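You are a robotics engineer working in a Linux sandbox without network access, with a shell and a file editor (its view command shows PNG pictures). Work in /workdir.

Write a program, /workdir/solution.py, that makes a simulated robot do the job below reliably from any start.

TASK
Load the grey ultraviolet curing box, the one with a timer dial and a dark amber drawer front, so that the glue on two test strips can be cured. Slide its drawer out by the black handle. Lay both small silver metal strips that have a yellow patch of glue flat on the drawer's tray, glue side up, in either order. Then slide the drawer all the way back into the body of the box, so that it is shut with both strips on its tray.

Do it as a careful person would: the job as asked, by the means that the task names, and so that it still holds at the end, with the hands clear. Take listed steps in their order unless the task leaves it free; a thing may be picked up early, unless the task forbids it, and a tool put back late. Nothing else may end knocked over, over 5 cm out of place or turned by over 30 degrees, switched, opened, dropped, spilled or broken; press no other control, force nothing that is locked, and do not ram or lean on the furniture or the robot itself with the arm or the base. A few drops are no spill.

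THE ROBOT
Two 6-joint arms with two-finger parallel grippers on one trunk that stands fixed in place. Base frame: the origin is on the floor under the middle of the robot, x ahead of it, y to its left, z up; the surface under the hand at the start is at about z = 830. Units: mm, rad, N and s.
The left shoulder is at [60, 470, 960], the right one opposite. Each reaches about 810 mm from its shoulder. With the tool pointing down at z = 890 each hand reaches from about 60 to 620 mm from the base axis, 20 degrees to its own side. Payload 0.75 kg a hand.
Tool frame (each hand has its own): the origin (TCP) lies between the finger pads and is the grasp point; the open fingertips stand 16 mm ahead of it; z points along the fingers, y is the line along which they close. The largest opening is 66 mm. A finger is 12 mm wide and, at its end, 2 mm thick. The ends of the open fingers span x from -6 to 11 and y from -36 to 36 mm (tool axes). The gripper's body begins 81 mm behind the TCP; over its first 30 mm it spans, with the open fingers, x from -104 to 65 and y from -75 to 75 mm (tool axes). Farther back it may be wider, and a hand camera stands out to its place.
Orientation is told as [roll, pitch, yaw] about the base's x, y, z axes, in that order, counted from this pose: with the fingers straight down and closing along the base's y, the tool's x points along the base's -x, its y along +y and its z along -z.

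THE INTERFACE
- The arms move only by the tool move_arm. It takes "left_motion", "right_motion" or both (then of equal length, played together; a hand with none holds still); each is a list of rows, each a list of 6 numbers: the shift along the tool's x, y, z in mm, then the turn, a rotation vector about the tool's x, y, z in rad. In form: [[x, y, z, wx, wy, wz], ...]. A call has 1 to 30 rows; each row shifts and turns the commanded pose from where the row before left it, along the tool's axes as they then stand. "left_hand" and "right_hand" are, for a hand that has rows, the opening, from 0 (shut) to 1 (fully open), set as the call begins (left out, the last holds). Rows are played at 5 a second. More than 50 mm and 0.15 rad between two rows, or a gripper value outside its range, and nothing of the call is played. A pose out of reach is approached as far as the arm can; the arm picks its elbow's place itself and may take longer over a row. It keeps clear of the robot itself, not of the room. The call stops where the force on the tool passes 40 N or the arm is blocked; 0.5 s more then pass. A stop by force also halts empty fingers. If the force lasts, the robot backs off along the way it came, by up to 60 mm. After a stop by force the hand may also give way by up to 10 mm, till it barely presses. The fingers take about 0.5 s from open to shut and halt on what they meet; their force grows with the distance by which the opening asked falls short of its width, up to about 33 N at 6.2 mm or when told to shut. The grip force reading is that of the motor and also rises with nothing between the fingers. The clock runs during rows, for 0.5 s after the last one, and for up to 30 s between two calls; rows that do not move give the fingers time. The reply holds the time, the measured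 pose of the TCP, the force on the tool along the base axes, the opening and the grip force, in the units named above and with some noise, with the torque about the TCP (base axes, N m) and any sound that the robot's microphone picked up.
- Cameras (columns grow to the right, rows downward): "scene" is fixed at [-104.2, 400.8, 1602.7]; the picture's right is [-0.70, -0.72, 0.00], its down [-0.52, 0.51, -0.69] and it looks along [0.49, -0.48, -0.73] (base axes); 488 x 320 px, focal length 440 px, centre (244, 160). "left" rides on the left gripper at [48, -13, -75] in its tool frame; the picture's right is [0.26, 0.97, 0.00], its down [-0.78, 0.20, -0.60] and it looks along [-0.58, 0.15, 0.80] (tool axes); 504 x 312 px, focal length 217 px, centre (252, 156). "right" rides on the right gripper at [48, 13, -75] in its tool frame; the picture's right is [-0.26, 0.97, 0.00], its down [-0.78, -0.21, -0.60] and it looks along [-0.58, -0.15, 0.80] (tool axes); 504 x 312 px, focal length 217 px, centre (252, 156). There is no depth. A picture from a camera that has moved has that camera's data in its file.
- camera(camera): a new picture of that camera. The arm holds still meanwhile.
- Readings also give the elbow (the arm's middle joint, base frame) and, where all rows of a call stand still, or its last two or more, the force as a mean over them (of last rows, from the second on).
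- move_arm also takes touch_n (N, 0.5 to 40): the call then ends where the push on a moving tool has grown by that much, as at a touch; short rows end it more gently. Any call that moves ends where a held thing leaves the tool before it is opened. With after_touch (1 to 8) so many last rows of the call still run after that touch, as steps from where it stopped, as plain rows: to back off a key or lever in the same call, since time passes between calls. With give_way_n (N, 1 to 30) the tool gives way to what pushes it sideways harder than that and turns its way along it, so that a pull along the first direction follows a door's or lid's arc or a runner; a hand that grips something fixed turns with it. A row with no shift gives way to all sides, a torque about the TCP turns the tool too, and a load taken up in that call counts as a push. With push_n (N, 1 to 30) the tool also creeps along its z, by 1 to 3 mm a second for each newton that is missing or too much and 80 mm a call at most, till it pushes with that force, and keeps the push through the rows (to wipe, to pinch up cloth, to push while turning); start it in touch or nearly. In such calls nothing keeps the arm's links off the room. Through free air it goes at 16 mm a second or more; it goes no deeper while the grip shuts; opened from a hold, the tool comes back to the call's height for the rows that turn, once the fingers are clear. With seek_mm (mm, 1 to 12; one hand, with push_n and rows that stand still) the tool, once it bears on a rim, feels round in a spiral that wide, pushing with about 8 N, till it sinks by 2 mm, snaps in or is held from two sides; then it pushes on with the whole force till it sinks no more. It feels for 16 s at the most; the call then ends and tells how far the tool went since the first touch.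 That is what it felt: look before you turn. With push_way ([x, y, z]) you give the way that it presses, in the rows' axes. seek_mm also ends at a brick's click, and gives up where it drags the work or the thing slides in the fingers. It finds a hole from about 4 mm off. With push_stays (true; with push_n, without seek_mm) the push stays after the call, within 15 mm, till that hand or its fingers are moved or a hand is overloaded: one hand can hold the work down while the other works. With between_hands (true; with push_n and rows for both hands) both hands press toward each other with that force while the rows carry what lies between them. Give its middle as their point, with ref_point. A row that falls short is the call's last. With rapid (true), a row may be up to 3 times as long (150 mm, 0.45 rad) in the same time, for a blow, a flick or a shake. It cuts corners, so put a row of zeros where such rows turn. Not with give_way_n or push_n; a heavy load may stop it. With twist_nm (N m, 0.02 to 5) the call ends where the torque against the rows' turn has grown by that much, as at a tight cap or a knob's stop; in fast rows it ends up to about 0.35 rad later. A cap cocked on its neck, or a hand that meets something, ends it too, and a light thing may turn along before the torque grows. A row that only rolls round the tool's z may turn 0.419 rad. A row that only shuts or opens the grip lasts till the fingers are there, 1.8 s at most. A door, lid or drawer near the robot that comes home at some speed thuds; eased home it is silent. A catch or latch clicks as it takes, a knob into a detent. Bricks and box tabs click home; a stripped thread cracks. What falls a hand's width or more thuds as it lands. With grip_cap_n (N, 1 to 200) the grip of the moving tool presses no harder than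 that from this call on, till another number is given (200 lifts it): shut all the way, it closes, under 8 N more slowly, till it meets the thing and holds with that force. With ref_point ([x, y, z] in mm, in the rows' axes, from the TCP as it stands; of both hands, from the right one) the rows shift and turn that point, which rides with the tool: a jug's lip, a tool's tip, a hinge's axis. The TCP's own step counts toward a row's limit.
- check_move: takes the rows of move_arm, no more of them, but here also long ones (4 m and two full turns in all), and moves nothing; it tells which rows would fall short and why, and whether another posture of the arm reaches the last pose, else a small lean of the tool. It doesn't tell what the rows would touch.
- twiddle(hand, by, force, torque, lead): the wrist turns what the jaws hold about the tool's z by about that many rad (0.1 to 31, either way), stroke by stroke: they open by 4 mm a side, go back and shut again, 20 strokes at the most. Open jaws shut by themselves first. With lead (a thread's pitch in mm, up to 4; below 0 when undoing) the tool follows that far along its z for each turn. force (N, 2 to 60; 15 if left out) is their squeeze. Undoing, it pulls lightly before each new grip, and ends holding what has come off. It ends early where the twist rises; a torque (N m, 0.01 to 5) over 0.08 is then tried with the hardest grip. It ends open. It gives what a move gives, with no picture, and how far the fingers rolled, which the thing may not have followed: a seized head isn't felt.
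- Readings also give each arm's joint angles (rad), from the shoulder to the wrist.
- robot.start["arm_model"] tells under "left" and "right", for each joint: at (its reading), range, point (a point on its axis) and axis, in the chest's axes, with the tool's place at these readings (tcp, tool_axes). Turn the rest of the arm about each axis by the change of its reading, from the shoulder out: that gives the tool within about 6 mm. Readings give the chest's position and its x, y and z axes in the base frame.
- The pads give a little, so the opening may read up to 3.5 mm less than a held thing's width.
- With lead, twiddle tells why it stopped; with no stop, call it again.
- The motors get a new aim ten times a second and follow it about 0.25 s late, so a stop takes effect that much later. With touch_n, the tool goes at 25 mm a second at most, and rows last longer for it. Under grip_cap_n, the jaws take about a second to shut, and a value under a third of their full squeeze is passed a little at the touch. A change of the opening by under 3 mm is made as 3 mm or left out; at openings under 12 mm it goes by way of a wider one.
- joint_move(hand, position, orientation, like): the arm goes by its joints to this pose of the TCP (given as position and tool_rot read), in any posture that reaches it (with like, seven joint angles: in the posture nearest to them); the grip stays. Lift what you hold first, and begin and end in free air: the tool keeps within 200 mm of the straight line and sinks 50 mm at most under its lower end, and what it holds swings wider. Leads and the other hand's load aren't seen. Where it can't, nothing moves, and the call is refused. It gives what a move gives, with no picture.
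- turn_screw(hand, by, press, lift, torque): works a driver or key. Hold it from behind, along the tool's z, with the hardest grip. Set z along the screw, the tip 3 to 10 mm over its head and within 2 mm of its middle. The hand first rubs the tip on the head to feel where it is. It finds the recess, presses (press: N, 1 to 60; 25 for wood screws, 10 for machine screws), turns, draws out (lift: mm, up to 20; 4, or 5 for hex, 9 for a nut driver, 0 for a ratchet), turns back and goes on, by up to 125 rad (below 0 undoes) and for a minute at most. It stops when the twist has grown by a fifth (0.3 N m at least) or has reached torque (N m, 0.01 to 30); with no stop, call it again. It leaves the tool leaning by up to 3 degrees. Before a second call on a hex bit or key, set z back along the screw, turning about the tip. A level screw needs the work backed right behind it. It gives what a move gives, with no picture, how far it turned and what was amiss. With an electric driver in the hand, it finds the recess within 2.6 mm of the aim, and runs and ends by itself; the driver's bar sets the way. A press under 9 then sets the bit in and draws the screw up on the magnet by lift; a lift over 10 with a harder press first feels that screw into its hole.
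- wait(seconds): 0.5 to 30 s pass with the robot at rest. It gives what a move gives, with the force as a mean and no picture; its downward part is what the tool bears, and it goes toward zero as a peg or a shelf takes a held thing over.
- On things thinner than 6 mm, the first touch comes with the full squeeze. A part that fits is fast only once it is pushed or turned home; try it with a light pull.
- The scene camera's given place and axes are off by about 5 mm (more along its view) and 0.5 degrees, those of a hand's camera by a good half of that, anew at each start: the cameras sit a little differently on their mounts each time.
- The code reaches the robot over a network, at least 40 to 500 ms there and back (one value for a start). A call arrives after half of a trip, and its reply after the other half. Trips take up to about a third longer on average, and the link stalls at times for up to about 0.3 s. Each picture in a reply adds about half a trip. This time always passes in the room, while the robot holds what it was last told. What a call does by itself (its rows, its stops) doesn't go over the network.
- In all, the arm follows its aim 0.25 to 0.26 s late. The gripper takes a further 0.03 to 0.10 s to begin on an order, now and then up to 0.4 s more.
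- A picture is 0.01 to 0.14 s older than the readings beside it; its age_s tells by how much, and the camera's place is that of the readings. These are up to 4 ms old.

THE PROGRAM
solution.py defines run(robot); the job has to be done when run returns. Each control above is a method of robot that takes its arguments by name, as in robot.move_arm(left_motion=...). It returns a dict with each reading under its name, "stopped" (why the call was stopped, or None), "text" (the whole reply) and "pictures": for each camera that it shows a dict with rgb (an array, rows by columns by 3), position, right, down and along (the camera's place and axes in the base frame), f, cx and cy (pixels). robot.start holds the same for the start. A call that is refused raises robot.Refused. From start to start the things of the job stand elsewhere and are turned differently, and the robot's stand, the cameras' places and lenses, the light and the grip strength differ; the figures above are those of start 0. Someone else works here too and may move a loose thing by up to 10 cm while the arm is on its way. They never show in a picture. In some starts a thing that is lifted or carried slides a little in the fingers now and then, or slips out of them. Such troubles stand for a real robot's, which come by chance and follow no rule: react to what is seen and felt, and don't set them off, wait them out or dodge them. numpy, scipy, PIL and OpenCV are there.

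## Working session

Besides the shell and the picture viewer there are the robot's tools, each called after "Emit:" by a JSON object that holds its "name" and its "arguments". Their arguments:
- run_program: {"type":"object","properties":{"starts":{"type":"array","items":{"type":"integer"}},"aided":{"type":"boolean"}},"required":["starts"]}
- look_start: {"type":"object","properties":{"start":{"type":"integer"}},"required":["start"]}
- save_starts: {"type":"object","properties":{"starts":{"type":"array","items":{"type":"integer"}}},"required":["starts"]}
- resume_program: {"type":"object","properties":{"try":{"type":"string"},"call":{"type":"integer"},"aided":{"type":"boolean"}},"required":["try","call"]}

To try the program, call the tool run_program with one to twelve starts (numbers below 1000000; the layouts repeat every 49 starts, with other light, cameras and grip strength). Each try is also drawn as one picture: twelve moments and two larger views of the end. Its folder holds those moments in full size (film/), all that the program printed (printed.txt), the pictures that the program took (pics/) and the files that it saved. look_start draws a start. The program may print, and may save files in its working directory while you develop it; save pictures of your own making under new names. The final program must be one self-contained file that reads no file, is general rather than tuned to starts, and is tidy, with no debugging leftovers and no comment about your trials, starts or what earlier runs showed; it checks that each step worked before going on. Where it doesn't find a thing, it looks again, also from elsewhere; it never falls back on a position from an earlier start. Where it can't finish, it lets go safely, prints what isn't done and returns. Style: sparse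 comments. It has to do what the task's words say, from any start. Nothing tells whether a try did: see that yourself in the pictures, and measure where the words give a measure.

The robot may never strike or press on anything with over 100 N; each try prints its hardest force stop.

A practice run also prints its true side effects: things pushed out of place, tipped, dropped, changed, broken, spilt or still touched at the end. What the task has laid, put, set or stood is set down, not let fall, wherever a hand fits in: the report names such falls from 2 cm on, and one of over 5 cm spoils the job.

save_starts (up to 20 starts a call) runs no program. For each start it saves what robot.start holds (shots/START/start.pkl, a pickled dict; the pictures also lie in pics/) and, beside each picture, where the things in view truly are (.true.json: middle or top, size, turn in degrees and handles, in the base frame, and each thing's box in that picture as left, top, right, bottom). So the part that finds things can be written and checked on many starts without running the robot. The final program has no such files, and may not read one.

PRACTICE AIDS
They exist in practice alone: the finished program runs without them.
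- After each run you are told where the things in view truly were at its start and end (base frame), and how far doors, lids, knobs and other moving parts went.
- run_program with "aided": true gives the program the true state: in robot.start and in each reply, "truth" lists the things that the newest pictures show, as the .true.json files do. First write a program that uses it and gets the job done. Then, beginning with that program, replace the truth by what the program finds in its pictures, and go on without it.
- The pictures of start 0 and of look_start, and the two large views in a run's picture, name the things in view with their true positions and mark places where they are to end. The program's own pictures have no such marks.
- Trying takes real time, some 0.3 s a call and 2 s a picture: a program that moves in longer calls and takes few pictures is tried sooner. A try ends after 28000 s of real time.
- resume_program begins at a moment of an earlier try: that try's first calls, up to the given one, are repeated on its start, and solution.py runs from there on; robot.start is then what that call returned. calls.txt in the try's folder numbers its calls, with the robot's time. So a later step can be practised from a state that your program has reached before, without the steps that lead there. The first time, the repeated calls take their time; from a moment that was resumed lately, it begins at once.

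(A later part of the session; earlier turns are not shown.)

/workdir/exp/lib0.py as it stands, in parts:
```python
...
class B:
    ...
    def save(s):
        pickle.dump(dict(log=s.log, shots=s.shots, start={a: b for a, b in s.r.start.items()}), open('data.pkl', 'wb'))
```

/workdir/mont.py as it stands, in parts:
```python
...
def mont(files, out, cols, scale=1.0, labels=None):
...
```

```bash
cd /workdir && ls tmp | tr '\n' ' '; echo; ls *.py; sed -n 1269,1645p solution.py
```

```text
a1.py a10.py a11.py a12.py a12b.py a2.py a3.py a4.py a5.py a6.py a7.py a8.py a9.py b1.py b10.py b11.py b12.py b2.py b3.py b4.py b5.py b6.py b7.py b8.py b9.py c1.py c1.txt c2.py c3.py c4.py c5.py c6.py c7.py c8.py cal.pkl calls.py d5.py d6.py d7.py d8.py d9.py fin.py final_candidate1.py fit0.pkl fit1.pkl lg.sh load7.py m.png m2.png rl.py sim.py sl.py src_ctx2 src_ctx3 src_ctx5a src_ctx6a t1.py t2.py t3.py tray.pkl z1.py 
lib.py
mont.py
shots.py
solution.py
tab.py
class Job:
    """The left hand works the drawer and the right hand the strips."""

    def __init__(self, robot):
        self.robot = robot
        self.left, self.right = self.arms = [Arm(robot, "left"), Arm(robot, "right")]
        self.scene = Scene()
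        self.views = []
        self.confirmed = []
        self.hemmed_in = False
        self.failures = 0
        self.shut_reading = None
        self.unparked = list(self.arms)

    def do(self):
        self.locate_box()
        self.locate_analyser()
        for _ in range(30):
            if not self.locate_strips():
                self.uncover("a strip is not to be found")
            elif not all(map(self.scene.stowed, self.scene.strips)):
                self.advance()
            elif (self.scene.opening < OPEN / 2 or self.confirm_strips()) and self.slide_drawer(0):
                return
        raise Stuck("the strips do not get onto the tray")

    def finish(self):
        """Lets go of whatever is held and takes the hands clear."""
        if self.holds_strip(self.right):
            self.withdraw(self.right, self.let_go(self.right))
        if self.left.width < HANDLE_OPENING / 2:
            self.leave_handle(self.left)
        for arm in list(self.unparked):
            self.park(arm)

    def undone(self):
        missing = 2 - sum(map(self.scene.stowed, self.scene.strips))
        if missing:
            yield f"{missing} of the 2 strips not on the tray"
        if not self.drawer_at(0):
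            yield "drawer not shut"

    # Moving and looking

    def go(self, arm, pose, opening=FULL_OPENING):
        """Brings an empty hand to a pose, with the other hand parked; False if there is no free way."""
        other = self.arms[arm is self.left]
        if other in self.unparked:
            self.park(other)
        self.unparked = [arm]
        parked = Block(Place(*PARKED[other.name][:3], 0), (-110, -110, -20), (130, 110, 400))
        return self.travel(arm, pose, opening, self.scene.blocks() + [parked])

    def travel(self, arm, pose, opening, blocks):
        narrow = min(opening, arm.width)
        for _ in range(3):
            corners = Room(arm, blocks, narrow).route(arm.pose, pose)
            if corners is None:
                return False
            if all(arm.follow(between(arm.pose, corner, 40), narrow) for corner in corners):
                if opening > narrow + 3:
                    arm.grip(opening)
                return True
        raise Stuck(f"the {arm.name} arm is blocked")

    def park(self, arm):
        if not self.travel(arm, PARKED[arm.name], FULL_OPENING, self.scene.blocks()):
            raise Stuck(f"the {arm.name} arm finds no way out")
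        self.unparked.remove(arm)

    def picture(self, arm):
        return View(self.robot.camera(camera=arm.name)["pictures"][arm.name], arm)

    def view_of(self, arm, points, distance, earlier):
        """A picture of these points from a side unlike the earlier ones, or None."""
        room = Room(arm, self.scene.blocks(), FULL_OPENING)
        for pose, ray in room.viewpoints(points, distance, earlier)[:6]:
            if self.go(arm, pose):
                earlier.append(ray)
                return self.picture(arm)
        return None

    # Finding things

    def search_box(self):
        for pose in SEARCH_POSES:
            if self.go(self.left, pose):
                view = self.picture(self.left)
                box = find_box(view, front(self.scene.opening))
                if box:
                    return box, view
        raise Stuck("the curing box is not to be found")

    def locate_box(self):
        """Finds the box and calibrates both arms against it."""
        scene = self.scene
        box, view = self.search_box()
        self.views.append(view)
        scene.box = calibrate(box, self.arms, self.views)
        for arm, wanted in ((self.left, 1), (self.right, 3)):
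            count = 0
            for pose in FRONT_POSES[arm.name]:
                if count < wanted and self.go(arm, scene.box.pose(*pose)):
                    self.views.append(self.picture(arm))
                    if sight_box(self.views[-1], scene.box, front(scene.opening)):
                        scene.box = calibrate(scene.box, self.arms, self.views)
                        count += 1
            if count < wanted - 1:
                raise Stuck(f"the {arm.name} camera does not make out the box")

    def box_moved(self):
        """Finds the box anew and tells whether it stands elsewhere now."""
        box, view = self.search_box()
        box, old = calibrate(box, [], [view]), self.scene.box
        moved = box.distance(old) > 10 or abs(box.yaw - old.yaw) > 3 * DEG
        if moved:
            self.scene, self.confirmed = self.scene.with_box(box), []
        return moved

    def locate_analyser(self):
        """Finds the instrument that hems in the bench to the right of the box."""
        scene = self.scene
        for pose in ANALYSER_POSES:
            if not scene.buttons and self.go(self.right, scene.box.pose(*pose)):
                self.views.append(self.picture(self.right))
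                scene.notice_analyser(self.views[-1])
        scene.surveyed = True
        for view in self.views:
            scene.notice_strips(view)

    def strip_near(self, view, point):
        """Notes what a picture shows and gives the strip in it that lies at this point, or None."""
        seen = self.scene.notice_strips(view) if view else []
        self.confirmed += seen
        return min((strip for strip in seen if np.linalg.norm(strip.origin - point) < 45),
                   key=lambda strip: np.linalg.norm(strip.origin - point), default=None)

    def inspect(self, point, arms, earlier=()):
        """Looks closely at a spot, once with each of these arms, till a strip shows there."""
        earlier = list(earlier)
        for arm in arms:
            strip = self.strip_near(self.view_of(arm, point + rectangle(40, 40) + [0, 0, 5], 120, earlier), point)
            if strip:
                return strip
        return None

    def locate_strips(self):
        """Follows the hints and searches the bench till both strips are known."""
        scene, checked = self.scene, []
        areas = [(scene.box.to_base(rectangle(*area[2:]) + [*area[:2], BENCH_Z + 5]), []) for area in AREAS]
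        if scene.opening > OPEN / 2:
            areas.insert(0, (scene.drawer.to_base(rectangle(70, 100) + [135, 0, TRAY_Z + 5]), []))
        searches = iter(areas * 2)
        while len(scene.strips) < 2:
            hint = scene.next_hint(checked)
            if hint is not None:
                checked.append(hint)
                self.inspect(hint, [self.right] * 2)
                continue
            points, earlier = next(searches, (None, None))
            if points is None:
                return False
            if earlier:
                checked.clear()
            view = self.view_of(self.right, points, 200, earlier)
            if view:
                scene.notice_strips(view)
        return True

    def confirm_strips(self):
        """Whether both strips have been seen on the tray since the last one was let go."""
        scene = self.scene
        for strip in scene.strips:
            if (scene.knows(strip) and not any(strip is seen for seen in self.confirmed)
                    and not self.inspect(strip.origin, [self.right, self.left, self.left, self.right])):
                scene.forget(strip)
        return len(scene.strips) == 2 and all(map(scene.stowed, scene.strips))

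    # The strips

    def uncover(self, trouble):
        """Shuts the drawer to get at the bench under it."""
        if self.scene.opening < OPEN / 2:
            raise Stuck(trouble)
        self.slide_drawer(0)

    def advance(self):
        """Does the next step toward both strips lying on the tray.

        A strip that the open drawer would hem in is first brought into the open. After a move that
        left a strip where it was, the next best move is taken.
        """
        scene, is_open = self.scene, self.drawer_at(OPEN)
        opened = scene if is_open else scene.slid(OPEN)
        waiting = [strip for strip in opened.strips if not opened.stowed(strip)]
        ready = [strip for strip in waiting if not is_open and (on_tray(strip) or self.handy(strip, opened))]
        waiting = [strip for strip in waiting if strip not in ready]
        moves = self.moves(waiting, opened, last_resort=not is_open and not ready) if waiting else ()
        for move in itertools.islice(filter(None, moves), self.failures, None):
            if self.go(self.right, backed_off(move.start, HOVER), move.opening):
                self.shift(self.right, move)
                return
        self.failures = 0
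        if ready:
            self.slide_drawer(OPEN)
        else:
            self.hemmed_in = True
            self.uncover("a strip is out of reach")

    def handy(self, strip, opened):
        """Whether a strip on the bench can be pinched and lifted with the drawer out."""
        blocks = opened.blocks(strip)
        return (not self.hemmed_in and lies_free(blocks, [strip], 4)[0]
                and Spots(self.right, blocks, [strip]).best()[0] >= 3)

    def moves(self, strips, opened, last_resort):
        """Moves that would help, the surest first; then with less room to spare."""
        scene, arm = self.scene, self.right
        tray = tray_spots(arm, opened.fixtures(), opened.drawer, list(filter(opened.stowed, opened.strips)))

        def cases(*slacks):
            for slack, strip in itertools.product(slacks, strips):
                yield strip, [block if block.support else replace(block, margin=max(block.margin - slack, 0))
                              for block in scene.blocks(strip)]

        def into_the_open(strip, blocks, half, skews):
            return restage(arm, blocks, opened.blocks(strip), scene.box, strip, tray, half, skews)

        for slack in (0, 4, 7):
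            for strip, blocks in cases(slack) if scene is opened else ():
                yield from itertools.islice(carries(arm, blocks, strip, tray), 2)
            for strip, blocks in cases(slack):
                yield into_the_open(strip, blocks, BARE_HALF, SLIGHT_SKEWS)
            for strip, blocks in cases(slack):
                yield hook(arm, blocks, scene.box, strip)
                yield into_the_open(strip, blocks, COVERED_HALF, SLIGHT_SKEWS[2:-2])
        for strip, blocks in cases(0, 4, 7):
            yield into_the_open(strip, blocks, BARE_HALF, STRONG_SKEWS)
            yield into_the_open(strip, blocks, COVERED_HALF, np.r_[SLIGHT_SKEWS, STRONG_SKEWS])
        for strip, blocks in cases(0, 4, 7) if last_resort else ():
            yield press(arm, blocks, scene.box, strip)

    def shift(self, arm, move):
        """From above a strip: looks at it again, moves it if it still lies there, and sees where it ends."""
        scene, hover = self.scene, arm.pose
        view = self.picture(arm)
        strip = self.strip_near(view, move.strip.origin)
        if not strip and scene.knows(move.strip):
            strip = self.inspect(move.strip.origin, [arm] * 3, [view.ray_to(move.strip.origin)])
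            if not strip:
                scene.forget(move.strip)
            elif move.suits(arm, strip) and not self.go(arm, hover, move.opening):
                return
        if not strip or not move.suits(arm, strip):
            return
        scene.forget(strip)
        pressed, expected = (self.carry if move.opening else self.drag)(arm, move, move.start_for(strip))
        self.withdraw(arm, pressed)
        scene.awaited, scene.hints, self.confirmed, self.hemmed_in = (expected,), (), [], False
        view = self.picture(arm)
        if not self.strip_near(view, expected.origin) and len(scene.strips) < 2:
            self.inspect(expected.origin, [arm] * 2, [view.ray_to(expected.origin)])
        self.locate_strips()
        self.failures = self.failures + 1 if any(map(strip.matches, scene.strips)) else 0

    def withdraw(self, arm, pressed):
        clear = np.r_[pressed[:2], arm.tip[2], pressed[3:]]
        arm.follow(np.vstack([between(pressed, raised(clear, 14), 6),
                              between(raised(clear, 14), backed_off(clear, HOVER), 24)]), free=False)
        arm.grip(max(arm.width, PINCH_OPENING))

    def drag(self, arm, move, start):
        """Gives the last pose aimed at and where the strip should lie now."""
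        pose = arm.touch_down(start)
        way = (move.end - move.start)[:3]
        legs = int(np.linalg.norm(way) / 50) + 1
        for _ in range(legs):
            pressed = np.r_[pose[:2], arm.tip[2] - 9, pose[3:]]
            pose = shifted(pressed, way / legs)
            if not arm.follow(np.vstack([pressed, pressed, between(pressed, pose, 16)]), free=False):
                pose = arm.pose
                break
        return pose, move.target

    def holds_strip(self, arm):
        return 19 < arm.width < 30

    def carry(self, arm, move, start):
        """Gives the last pose aimed at and where the strip should lie now."""
        pressed = arm.touch_down(start)
        arm.grip(0)
        if not self.holds_strip(arm):
            arm.grip(move.opening)
            return pressed, move.strip
        bias = np.clip(arm.tip[2] - start[2], -4, 8)
        lifted = np.r_[start[:2], move.way[0][2] + bias, start[3:]]
        going = arm.follow(between(pressed, lifted, 5), free=False)
        for corner in move.way[1:]:
            going = going and self.holds_strip(arm) and arm.follow(between(arm.pose, raised(corner, bias), 14))
        if going and self.holds_strip(arm):
            pressed = arm.touch_down(raised(move.end, max(bias - 4, 0)))
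            arm.grip(RELEASE_OPENING)
            return pressed, move.target
        return self.let_go(arm), move.let_go_at(arm.pose, self.level_under(arm))

    def level_under(self, arm):
        x, y, _ = self.scene.drawer.to_own(arm.tip)
        return TRAY_Z if x > 37 and abs(y) < 140 else BENCH_Z

    def let_go(self, arm):
        """Sets down a strip that is still held, right where it is, and opens the fingers."""
        pose = arm.pose
        if self.holds_strip(arm):
            pose = arm.touch_down(np.r_[pose[:2], self.level_under(arm) + TIP_HALF * np.sin(pose[4]), pose[3:]])
        arm.grip(RELEASE_OPENING)
        return pose

    # The drawer

    def drawer_at(self, goal):
        return abs(self.scene.opening - goal) < (8 if goal else 3)

    def handle_pose(self):
        return backed_off(self.scene.drawer.pose(0, 0, HANDLE_Z, 0, HANDLE_TILT, np.pi / 2), -11)

    def see_drawer(self):
        """Measures the drawer's opening from in front of it; False if the box is not seen at its place."""
        for pose in DRAWER_POSES:
            if self.go(self.left, self.scene.drawer.pose(*pose)):
                opening = drawer_opening(self.picture(self.left), self.scene.box, self.scene.opening)
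                if opening is not None:
                    # Blur makes a shut drawer seem to stand out a little, so the first look sets the zero.
                    if self.shut_reading is None:
                        self.shut_reading = opening if opening < 8 else 2.0
                    opening -= self.shut_reading * (opening < OPEN / 2)
                    self.scene = self.scene.slid(np.clip(opening, 0, TRAVEL))
                    return True
        return False

    def slide_drawer(self, goal):
        """Slides the drawer till it is seen to stand at this opening; False if the box has been moved."""
        for tries_left in range(4, -1, -1):
            if not self.see_drawer() and self.box_moved():
                return False
            if self.drawer_at(goal):
                return True
            if tries_left and self.go(self.left, backed_off(self.handle_pose(), 70), HANDLE_OPENING):
                self.pull(self.left, goal)
        raise Stuck("the drawer does not slide " + ("out" if goal else "shut"))

    def pull(self, arm, goal):
        """One go at the handle. It aims past the end of the travel, since the arm gives."""
        grasp = self.handle_pose()
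        if arm.follow(between(arm.pose, grasp, 12)):
            arm.settle(grasp)
            if 3 < arm.grip(0) < 16:
                inward, first = heading(self.scene.box.yaw), arm.tip
                end = shifted(grasp, (self.scene.opening - goal + (-4 if goal else 10)) * inward)
                near = between(end, grasp, 28)[0]
                arm.follow(np.vstack([between(grasp, near, 12), between(near, end, 4)]), free=False)
                self.scene = self.scene.slid(np.clip(self.scene.opening - (arm.tip - first) @ inward, 0, TRAVEL))
        self.leave_handle(arm)

    def leave_handle(self, arm):
        arm.grip(HANDLE_OPENING)
        arm.follow(between(arm.pose, backed_off(arm.pose, 70), 12))


def run(robot):
    job = Job(robot)
    for step in (job.do, job.finish):
        try:
            step()
        except Exception as trouble:
            print("Trouble:", trouble)
    undone = "; ".join(job.undone())
    print("Not done: " + undone if undone else "Done: the drawer is shut with both strips on its tray.")
```

```bash
cd /workdir && for d in runs/029_start* runs/030_start*; do echo "== $d: $(ls $d | tr '\n' ' ')"; echo "calls: $(wc -l < $d/calls.txt)  last: $(tail -1 $d/calls.txt)"; cat $d/printed.txt | tail -5; ls $d/pics | grep png | tr '\n' ' '; echo; done
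```

```text
== runs/029_start1007: calls.txt film film.png pics printed.txt solution.py 
calls: 218  last: 218 406.1 s move_arm
Done: the drawer is shut with both strips on its tray.
000_left.png 000_right.png 000_scene.png 004_left.png 006_left.png 010_right.png 012_right.png 015_right.png 017_right.png 020_right.png 023_right.png 047_right.png 052_left.png 064_left.png 068_right.png 091_right.png 098_left.png 110_left.png 113_right.png 117_right.png 119_right.png 123_right.png 139_right.png 143_right.png 145_right.png 148_right.png 152_right.png 154_right.png 170_right.png 174_right.png 176_right.png 180_right.png 193_right.png 197_right.png 201_left.png 211_left.png 214_right.png 239_right.png 245_left.png 255_left.png 
== runs/029_start2311: calls.txt film film.png pics printed.txt solution.py 
calls: 151  last: 151 326.1 s move_arm
Done: the drawer is shut with both strips on its tray.
000_left.png 000_right.png 000_scene.png 004_left.png 006_left.png 010_right.png 012_right.png 015_right.png 018_right.png 020_right.png 023_right.png 025_right.png 029_left.png 044_left.png 048_right.png 063_right.png 067_right.png 070_right.png 075_right.png 104_right.png 108_right.png 132_right.png 134_right.png 138_right.png 166_right.png 169_right.png 173_left.png 183_left.png 
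== runs/029_start3548: calls.txt film film.png pics printed.txt solution.py 
calls: 116  last: 116 258.6 s move_arm
Done: the drawer is shut with both strips on its tray.
000_left.png 000_right.png 000_scene.png 004_left.png 006_left.png 010_right.png 013_right.png 015_right.png 018_right.png 020_right.png 023_right.png 025_right.png 028_right.png 052_right.png 058_left.png 074_left.png 078_right.png 103_right.png 107_right.png 129_right.png 134_left.png 144_left.png 
== runs/029_start4720: calls.txt film film.png pics printed.txt solution.py 
calls: 122  last: 122 237.0 s move_arm
Done: the drawer is shut with both strips on its tray.
000_left.png 000_right.png 000_scene.png 004_left.png 006_left.png 010_right.png 012_right.png 015_right.png 017_right.png 020_right.png 022_right.png 026_left.png 042_left.png 048_right.png 072_right.png 076_right.png 101_right.png 105_right.png 107_right.png 134_right.png 139_left.png 150_left.png 
== runs/029_start5893: calls.txt film film.png pics printed.txt solution.py 
calls: 104  last: 104 195.7 s move_arm
Done: the drawer is shut with both strips on its tray.
000_left.png 000_right.png 000_scene.png 004_left.png 006_left.png 010_right.png 012_right.png 015_right.png 017_right.png 020_right.png 022_right.png 025_right.png 027_right.png 031_left.png 043_left.png 048_right.png 052_right.png 054_right.png 057_right.png 061_right.png 084_right.png 088_right.png 112_right.png 117_left.png 128_left.png 
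== runs/029_start7156: calls.txt film film.png pics printed.txt solution.py 
calls: 152  last: 152 323.1 s move_arm
Done: the drawer is shut with both strips on its tray.
000_left.png 000_right.png 000_scene.png 004_left.png 006_left.png 010_right.png 013_right.png 015_right.png 018_right.png 020_right.png 023_right.png 026_right.png 051_right.png 055_right.png 059_right.png 087_right.png 090_right.png 095_left.png 109_left.png 113_right.png 138_right.png 142_right.png 169_right.png 173_left.png 184_left.png 
== runs/030_start12034: calls.txt film film.png pics printed.txt solution.py 
calls: 98  last: 98 195.3 s move_arm
Done: the drawer is shut with both strips on its tray.
000_left.png 000_right.png 000_scene.png 004_left.png 006_left.png 010_right.png 013_right.png 015_right.png 018_right.png 020_right.png 023_right.png 027_left.png 039_left.png 044_right.png 073_right.png 077_right.png 080_right.png 105_right.png 108_right.png 112_left.png 123_left.png 
== runs/030_start15781: calls.txt film film.png pics printed.txt solution.py 
calls: 124  last: 124 236.3 s move_arm
Done: the drawer is shut with both strips on its tray.
000_left.png 000_right.png 000_scene.png 004_left.png 006_left.png 010_right.png 012_right.png 015_right.png 017_right.png 020_right.png 022_right.png 025_right.png 027_right.png 045_right.png 049_right.png 053_right.png 068_right.png 073_left.png 086_left.png 090_right.png 112_right.png 115_right.png 135_right.png 139_right.png 142_left.png 153_left.png 
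== runs/030_start20467: calls.txt film film.png pics printed.txt solution.py 
calls: 148  last: 148 283.4 s move_arm
Done: the drawer is shut with both strips on its tray.
000_left.png 000_right.png 000_scene.png 004_left.png 006_left.png 010_right.png 012_right.png 015_right.png 017_right.png 020_right.png 041_right.png 046_left.png 058_left.png 062_right.png 088_right.png 092_right.png 096_right.png 099_right.png 103_right.png 105_right.png 132_right.png 136_right.png 163_right.png 168_left.png 178_left.png 
== runs/030_start31290: calls.txt film film.png pics printed.txt solution.py 
calls: 148  last: 148 263.4 s move_arm
Done: the drawer is shut with both strips on its tray.
000_left.png 000_right.png 000_scene.png 004_left.png 006_left.png 010_right.png 012_right.png 015_right.png 017_right.png 020_right.png 022_right.png 025_right.png 029_right.png 046_right.png 050_right.png 054_left.png 068_left.png 072_right.png 090_right.png 093_right.png 116_right.png 119_right.png 135_right.png 137_right.png 161_right.png 164_right.png 167_left.png 178_left.png 
== runs/030_start8402: calls.txt film film.png pics printed.txt solution.py 
calls: 122  last: 122 240.3 s move_arm
Done: the drawer is shut with both strips on its tray.
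000_left.png 000_right.png 000_scene.png 004_left.png 006_left.png 010_right.png 012_right.png 015_right.png 018_right.png 020_right.png 023_right.png 026_right.png 052_right.png 058_left.png 073_left.png 077_right.png 102_right.png 104_right.png 127_right.png 130_right.png 134_right.png 138_left.png 151_left.png 
== runs/030_start9675: calls.txt film film.png pics printed.txt solution.py 
calls: 120  last: 120 221.7 s move_arm
Done: the drawer is shut with both strips on its tray.
000_left.png 000_right.png 000_scene.png 004_left.png 006_left.png 010_right.png 012_right.png 015_right.png 017_right.png 020_right.png 022_right.png 024_right.png 027_right.png 048_right.png 053_left.png 065_left.png 069_right.png 074_right.png 100_right.png 105_right.png 109_right.png 128_right.png 132_right.png 135_left.png 146_left.png 
```

```bash
cd /workdir && cat mont.py && cat > tmp/endcheck.py <<'E'
import sys,glob,os
sys.path.insert(0,'/workdir')
from PIL import Image, ImageDraw
ds=sorted(glob.glob('runs/029_start*'))+sorted(glob.glob('runs/030_start*'))
rows=[]
for d in ds:
    ps=sorted(glob.glob(d+'/pics/*.png'))
    rs=[p for p in ps if p.endswith('right.png')]
    ls=[p for p in ps if p.endswith('left.png')]
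    rows.append((d,[rs[-1],ls[-2],ls[-1]]))
for k in range(3):
    sub=rows[k*4:k*4+4]
    W=Image.new('RGB',(504*3,312*len(sub)))
    for i,(d,ps) in enumerate(sub):
        for j,p in enumerate(ps):
            im=Image.open(p).convert('RGB')
            ImageDraw.Draw(im).text((4,4),os.path.basename(d)+' '+os.path.basename(p),fill=(255,0,0))
            W.paste(im,(504*j,312*i))
    W.save(f'tmp/end{k}.png')
E
python3 tmp/endcheck.py
```

```text
import sys, cv2, numpy as np
def mont(files, out, cols, scale=1.0, labels=None):
    ims=[]
    for i,f in enumerate(files):
        im=cv2.imread(f) if isinstance(f,str) else f
        im=cv2.resize(im,None,fx=scale,fy=scale,interpolation=cv2.INTER_CUBIC if scale>1 else cv2.INTER_AREA)
        cv2.putText(im,labels[i] if labels else (f[-28:] if isinstance(f,str) else str(i)),(3,14),0,0.45,(0,255,0),1)
        ims.append(im)
    h=max(i.shape[0] for i in ims); w=max(i.shape[1] for i in ims)
    rows=(len(ims)+cols-1)//cols
    M=np.zeros((rows*h,cols*w,3),np.uint8)
    for i,im in enumerate(ims):
        M[(i//cols)*h:(i//cols)*h+im.shape[0],(i%cols)*w:(i%cols)*w+im.shape[1]]=im
    cv2.imwrite(out,M)
if __name__=='__main__':
    mont(sys.argv[4:],sys.argv[1],int(sys.argv[2]),float(sys.argv[3]))
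```

View /workdir/tmp/end0.png

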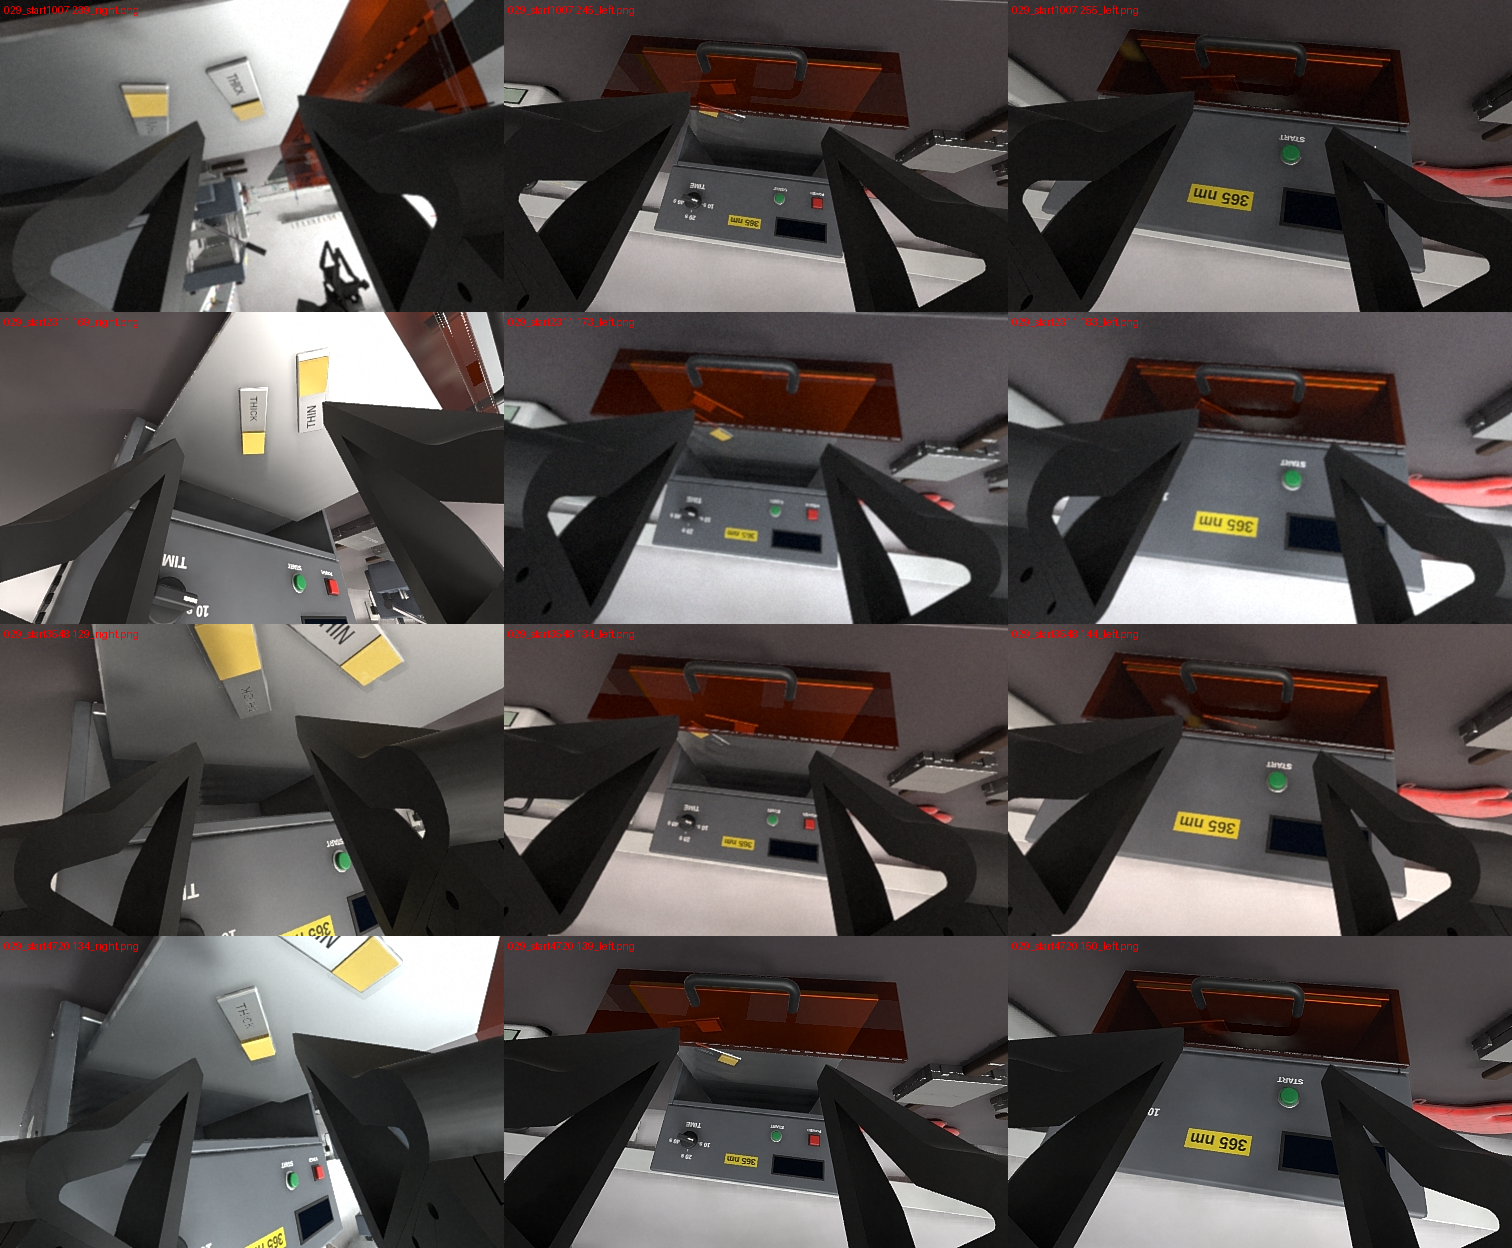

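View /workdir/tmp/end1.png

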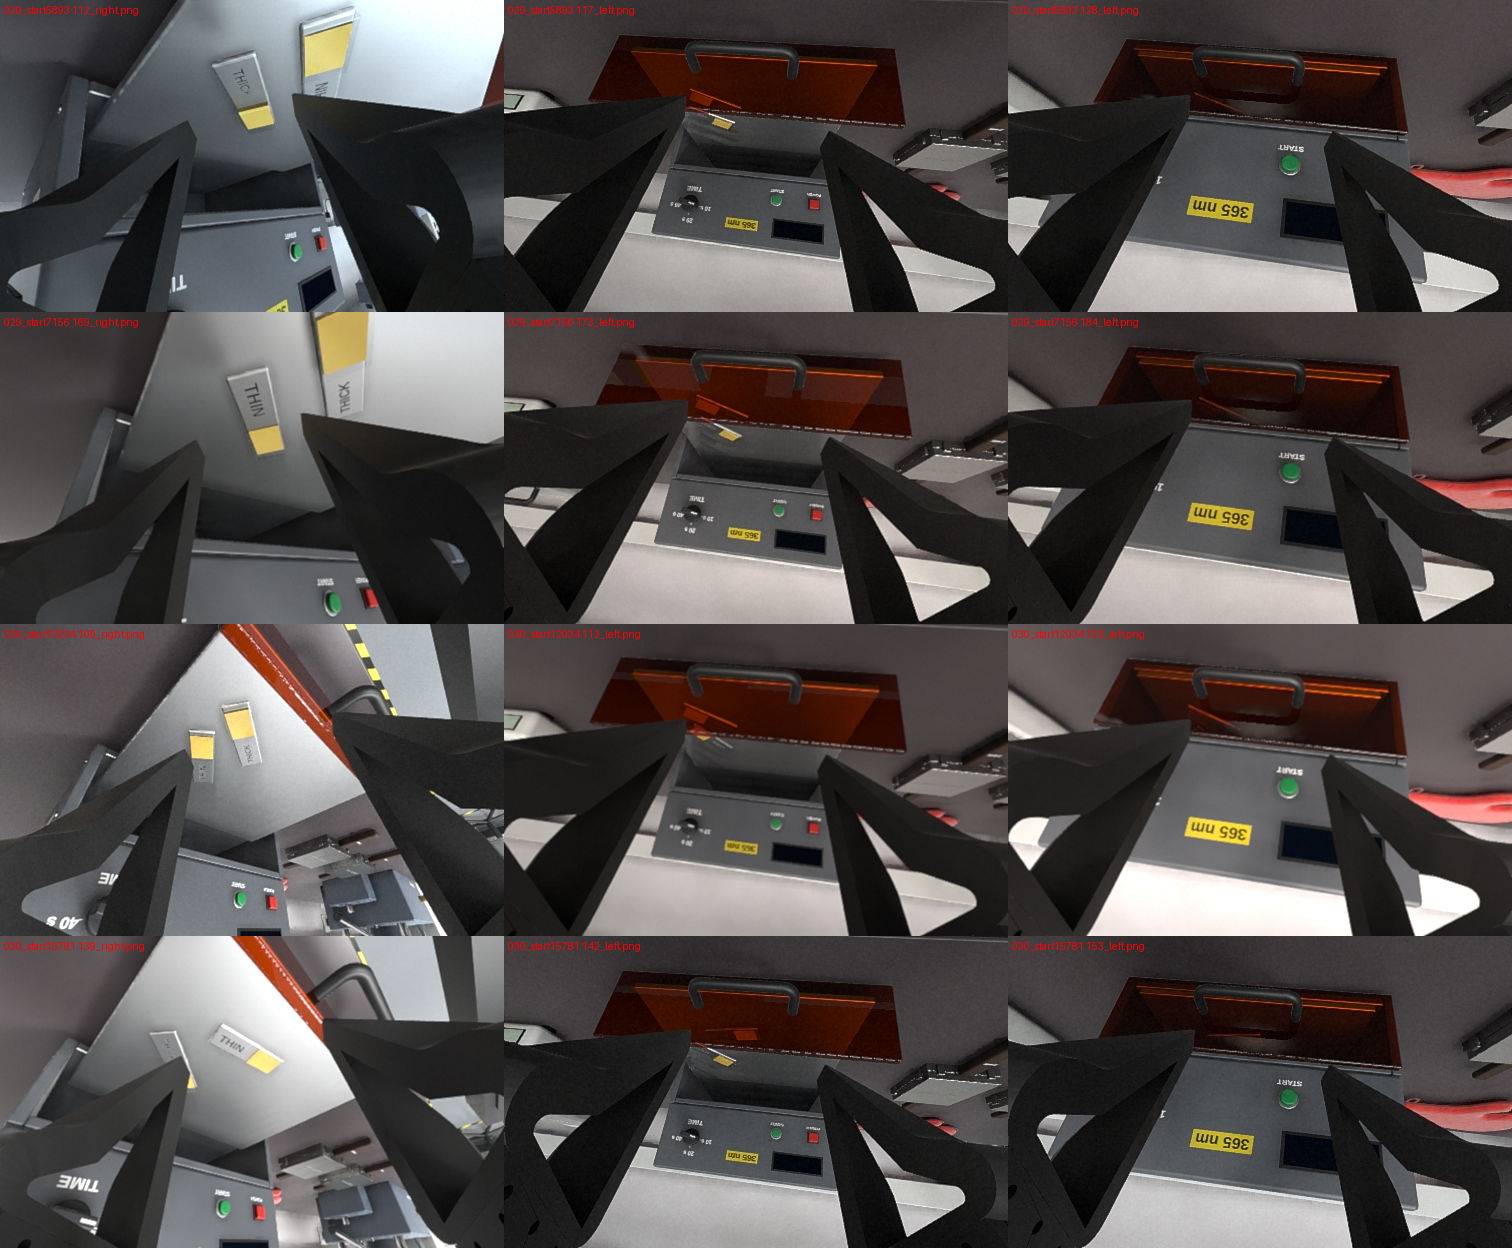

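View /workdir/tmp/end2.png

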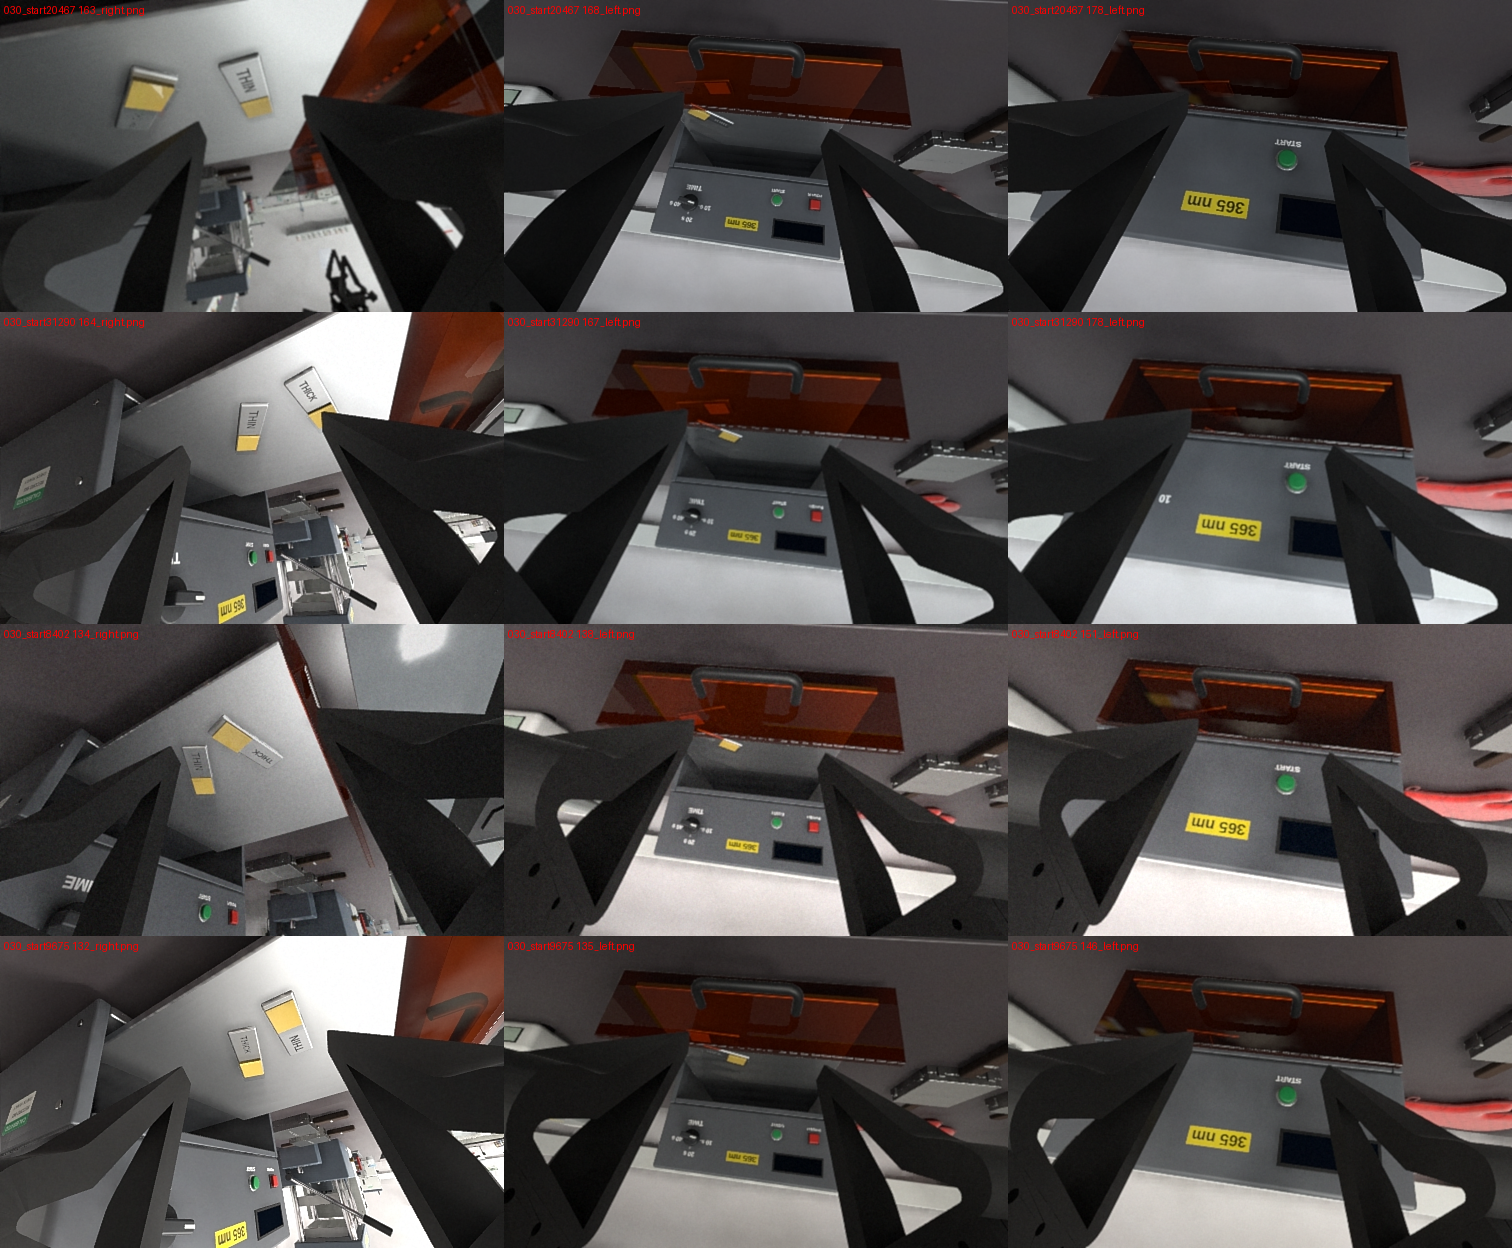

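```bash
cd /workdir && cat > tmp/seq.py <<'E'
import sys,glob,os
sys.path.insert(0,'/workdir')
from mont import mont
for d in sorted(glob.glob('runs/029_start*'))+sorted(glob.glob('runs/030_start*')):
    ps=[p for p in sorted(glob.glob(d+'/pics/*.png')) if int(os.path.basename(p)[:3])>=20 and p.endswith('right.png')]
    s=d.split('start')[1]
    mont(ps,f'tmp/seq_{s}.png',5 if len(ps)>16 else 4,0.75,[s+' '+os.path.basename(p) for p in ps])
    print(s,len(ps))
E
python3 tmp/seq.py; ls runs/029_start1007/pics | grep -v png | head; cat runs/029_start1007/pics/091_right.json
```

```text
1007 23
2311 15
3548 9
4720 9
5893 12
7156 12
12034 8
15781 13
20467 12
31290 15
8402 10
9675 12
000_left.json
000_right.json
000_scene.json
004_left.json
006_left.json
010_right.json
012_right.json
015_right.json
017_right.json
020_right.json
{"position": [482.4, -22.5, 912.1], "right": [-0.8579, 0.4438, 0.2592], "down": [0.223, -0.1331, 0.9657], "along": [0.4631, 0.8862, 0.0153], "f": 217.2, "cx": 252.0, "cy": 156.0, "age_s": 0.036}
```

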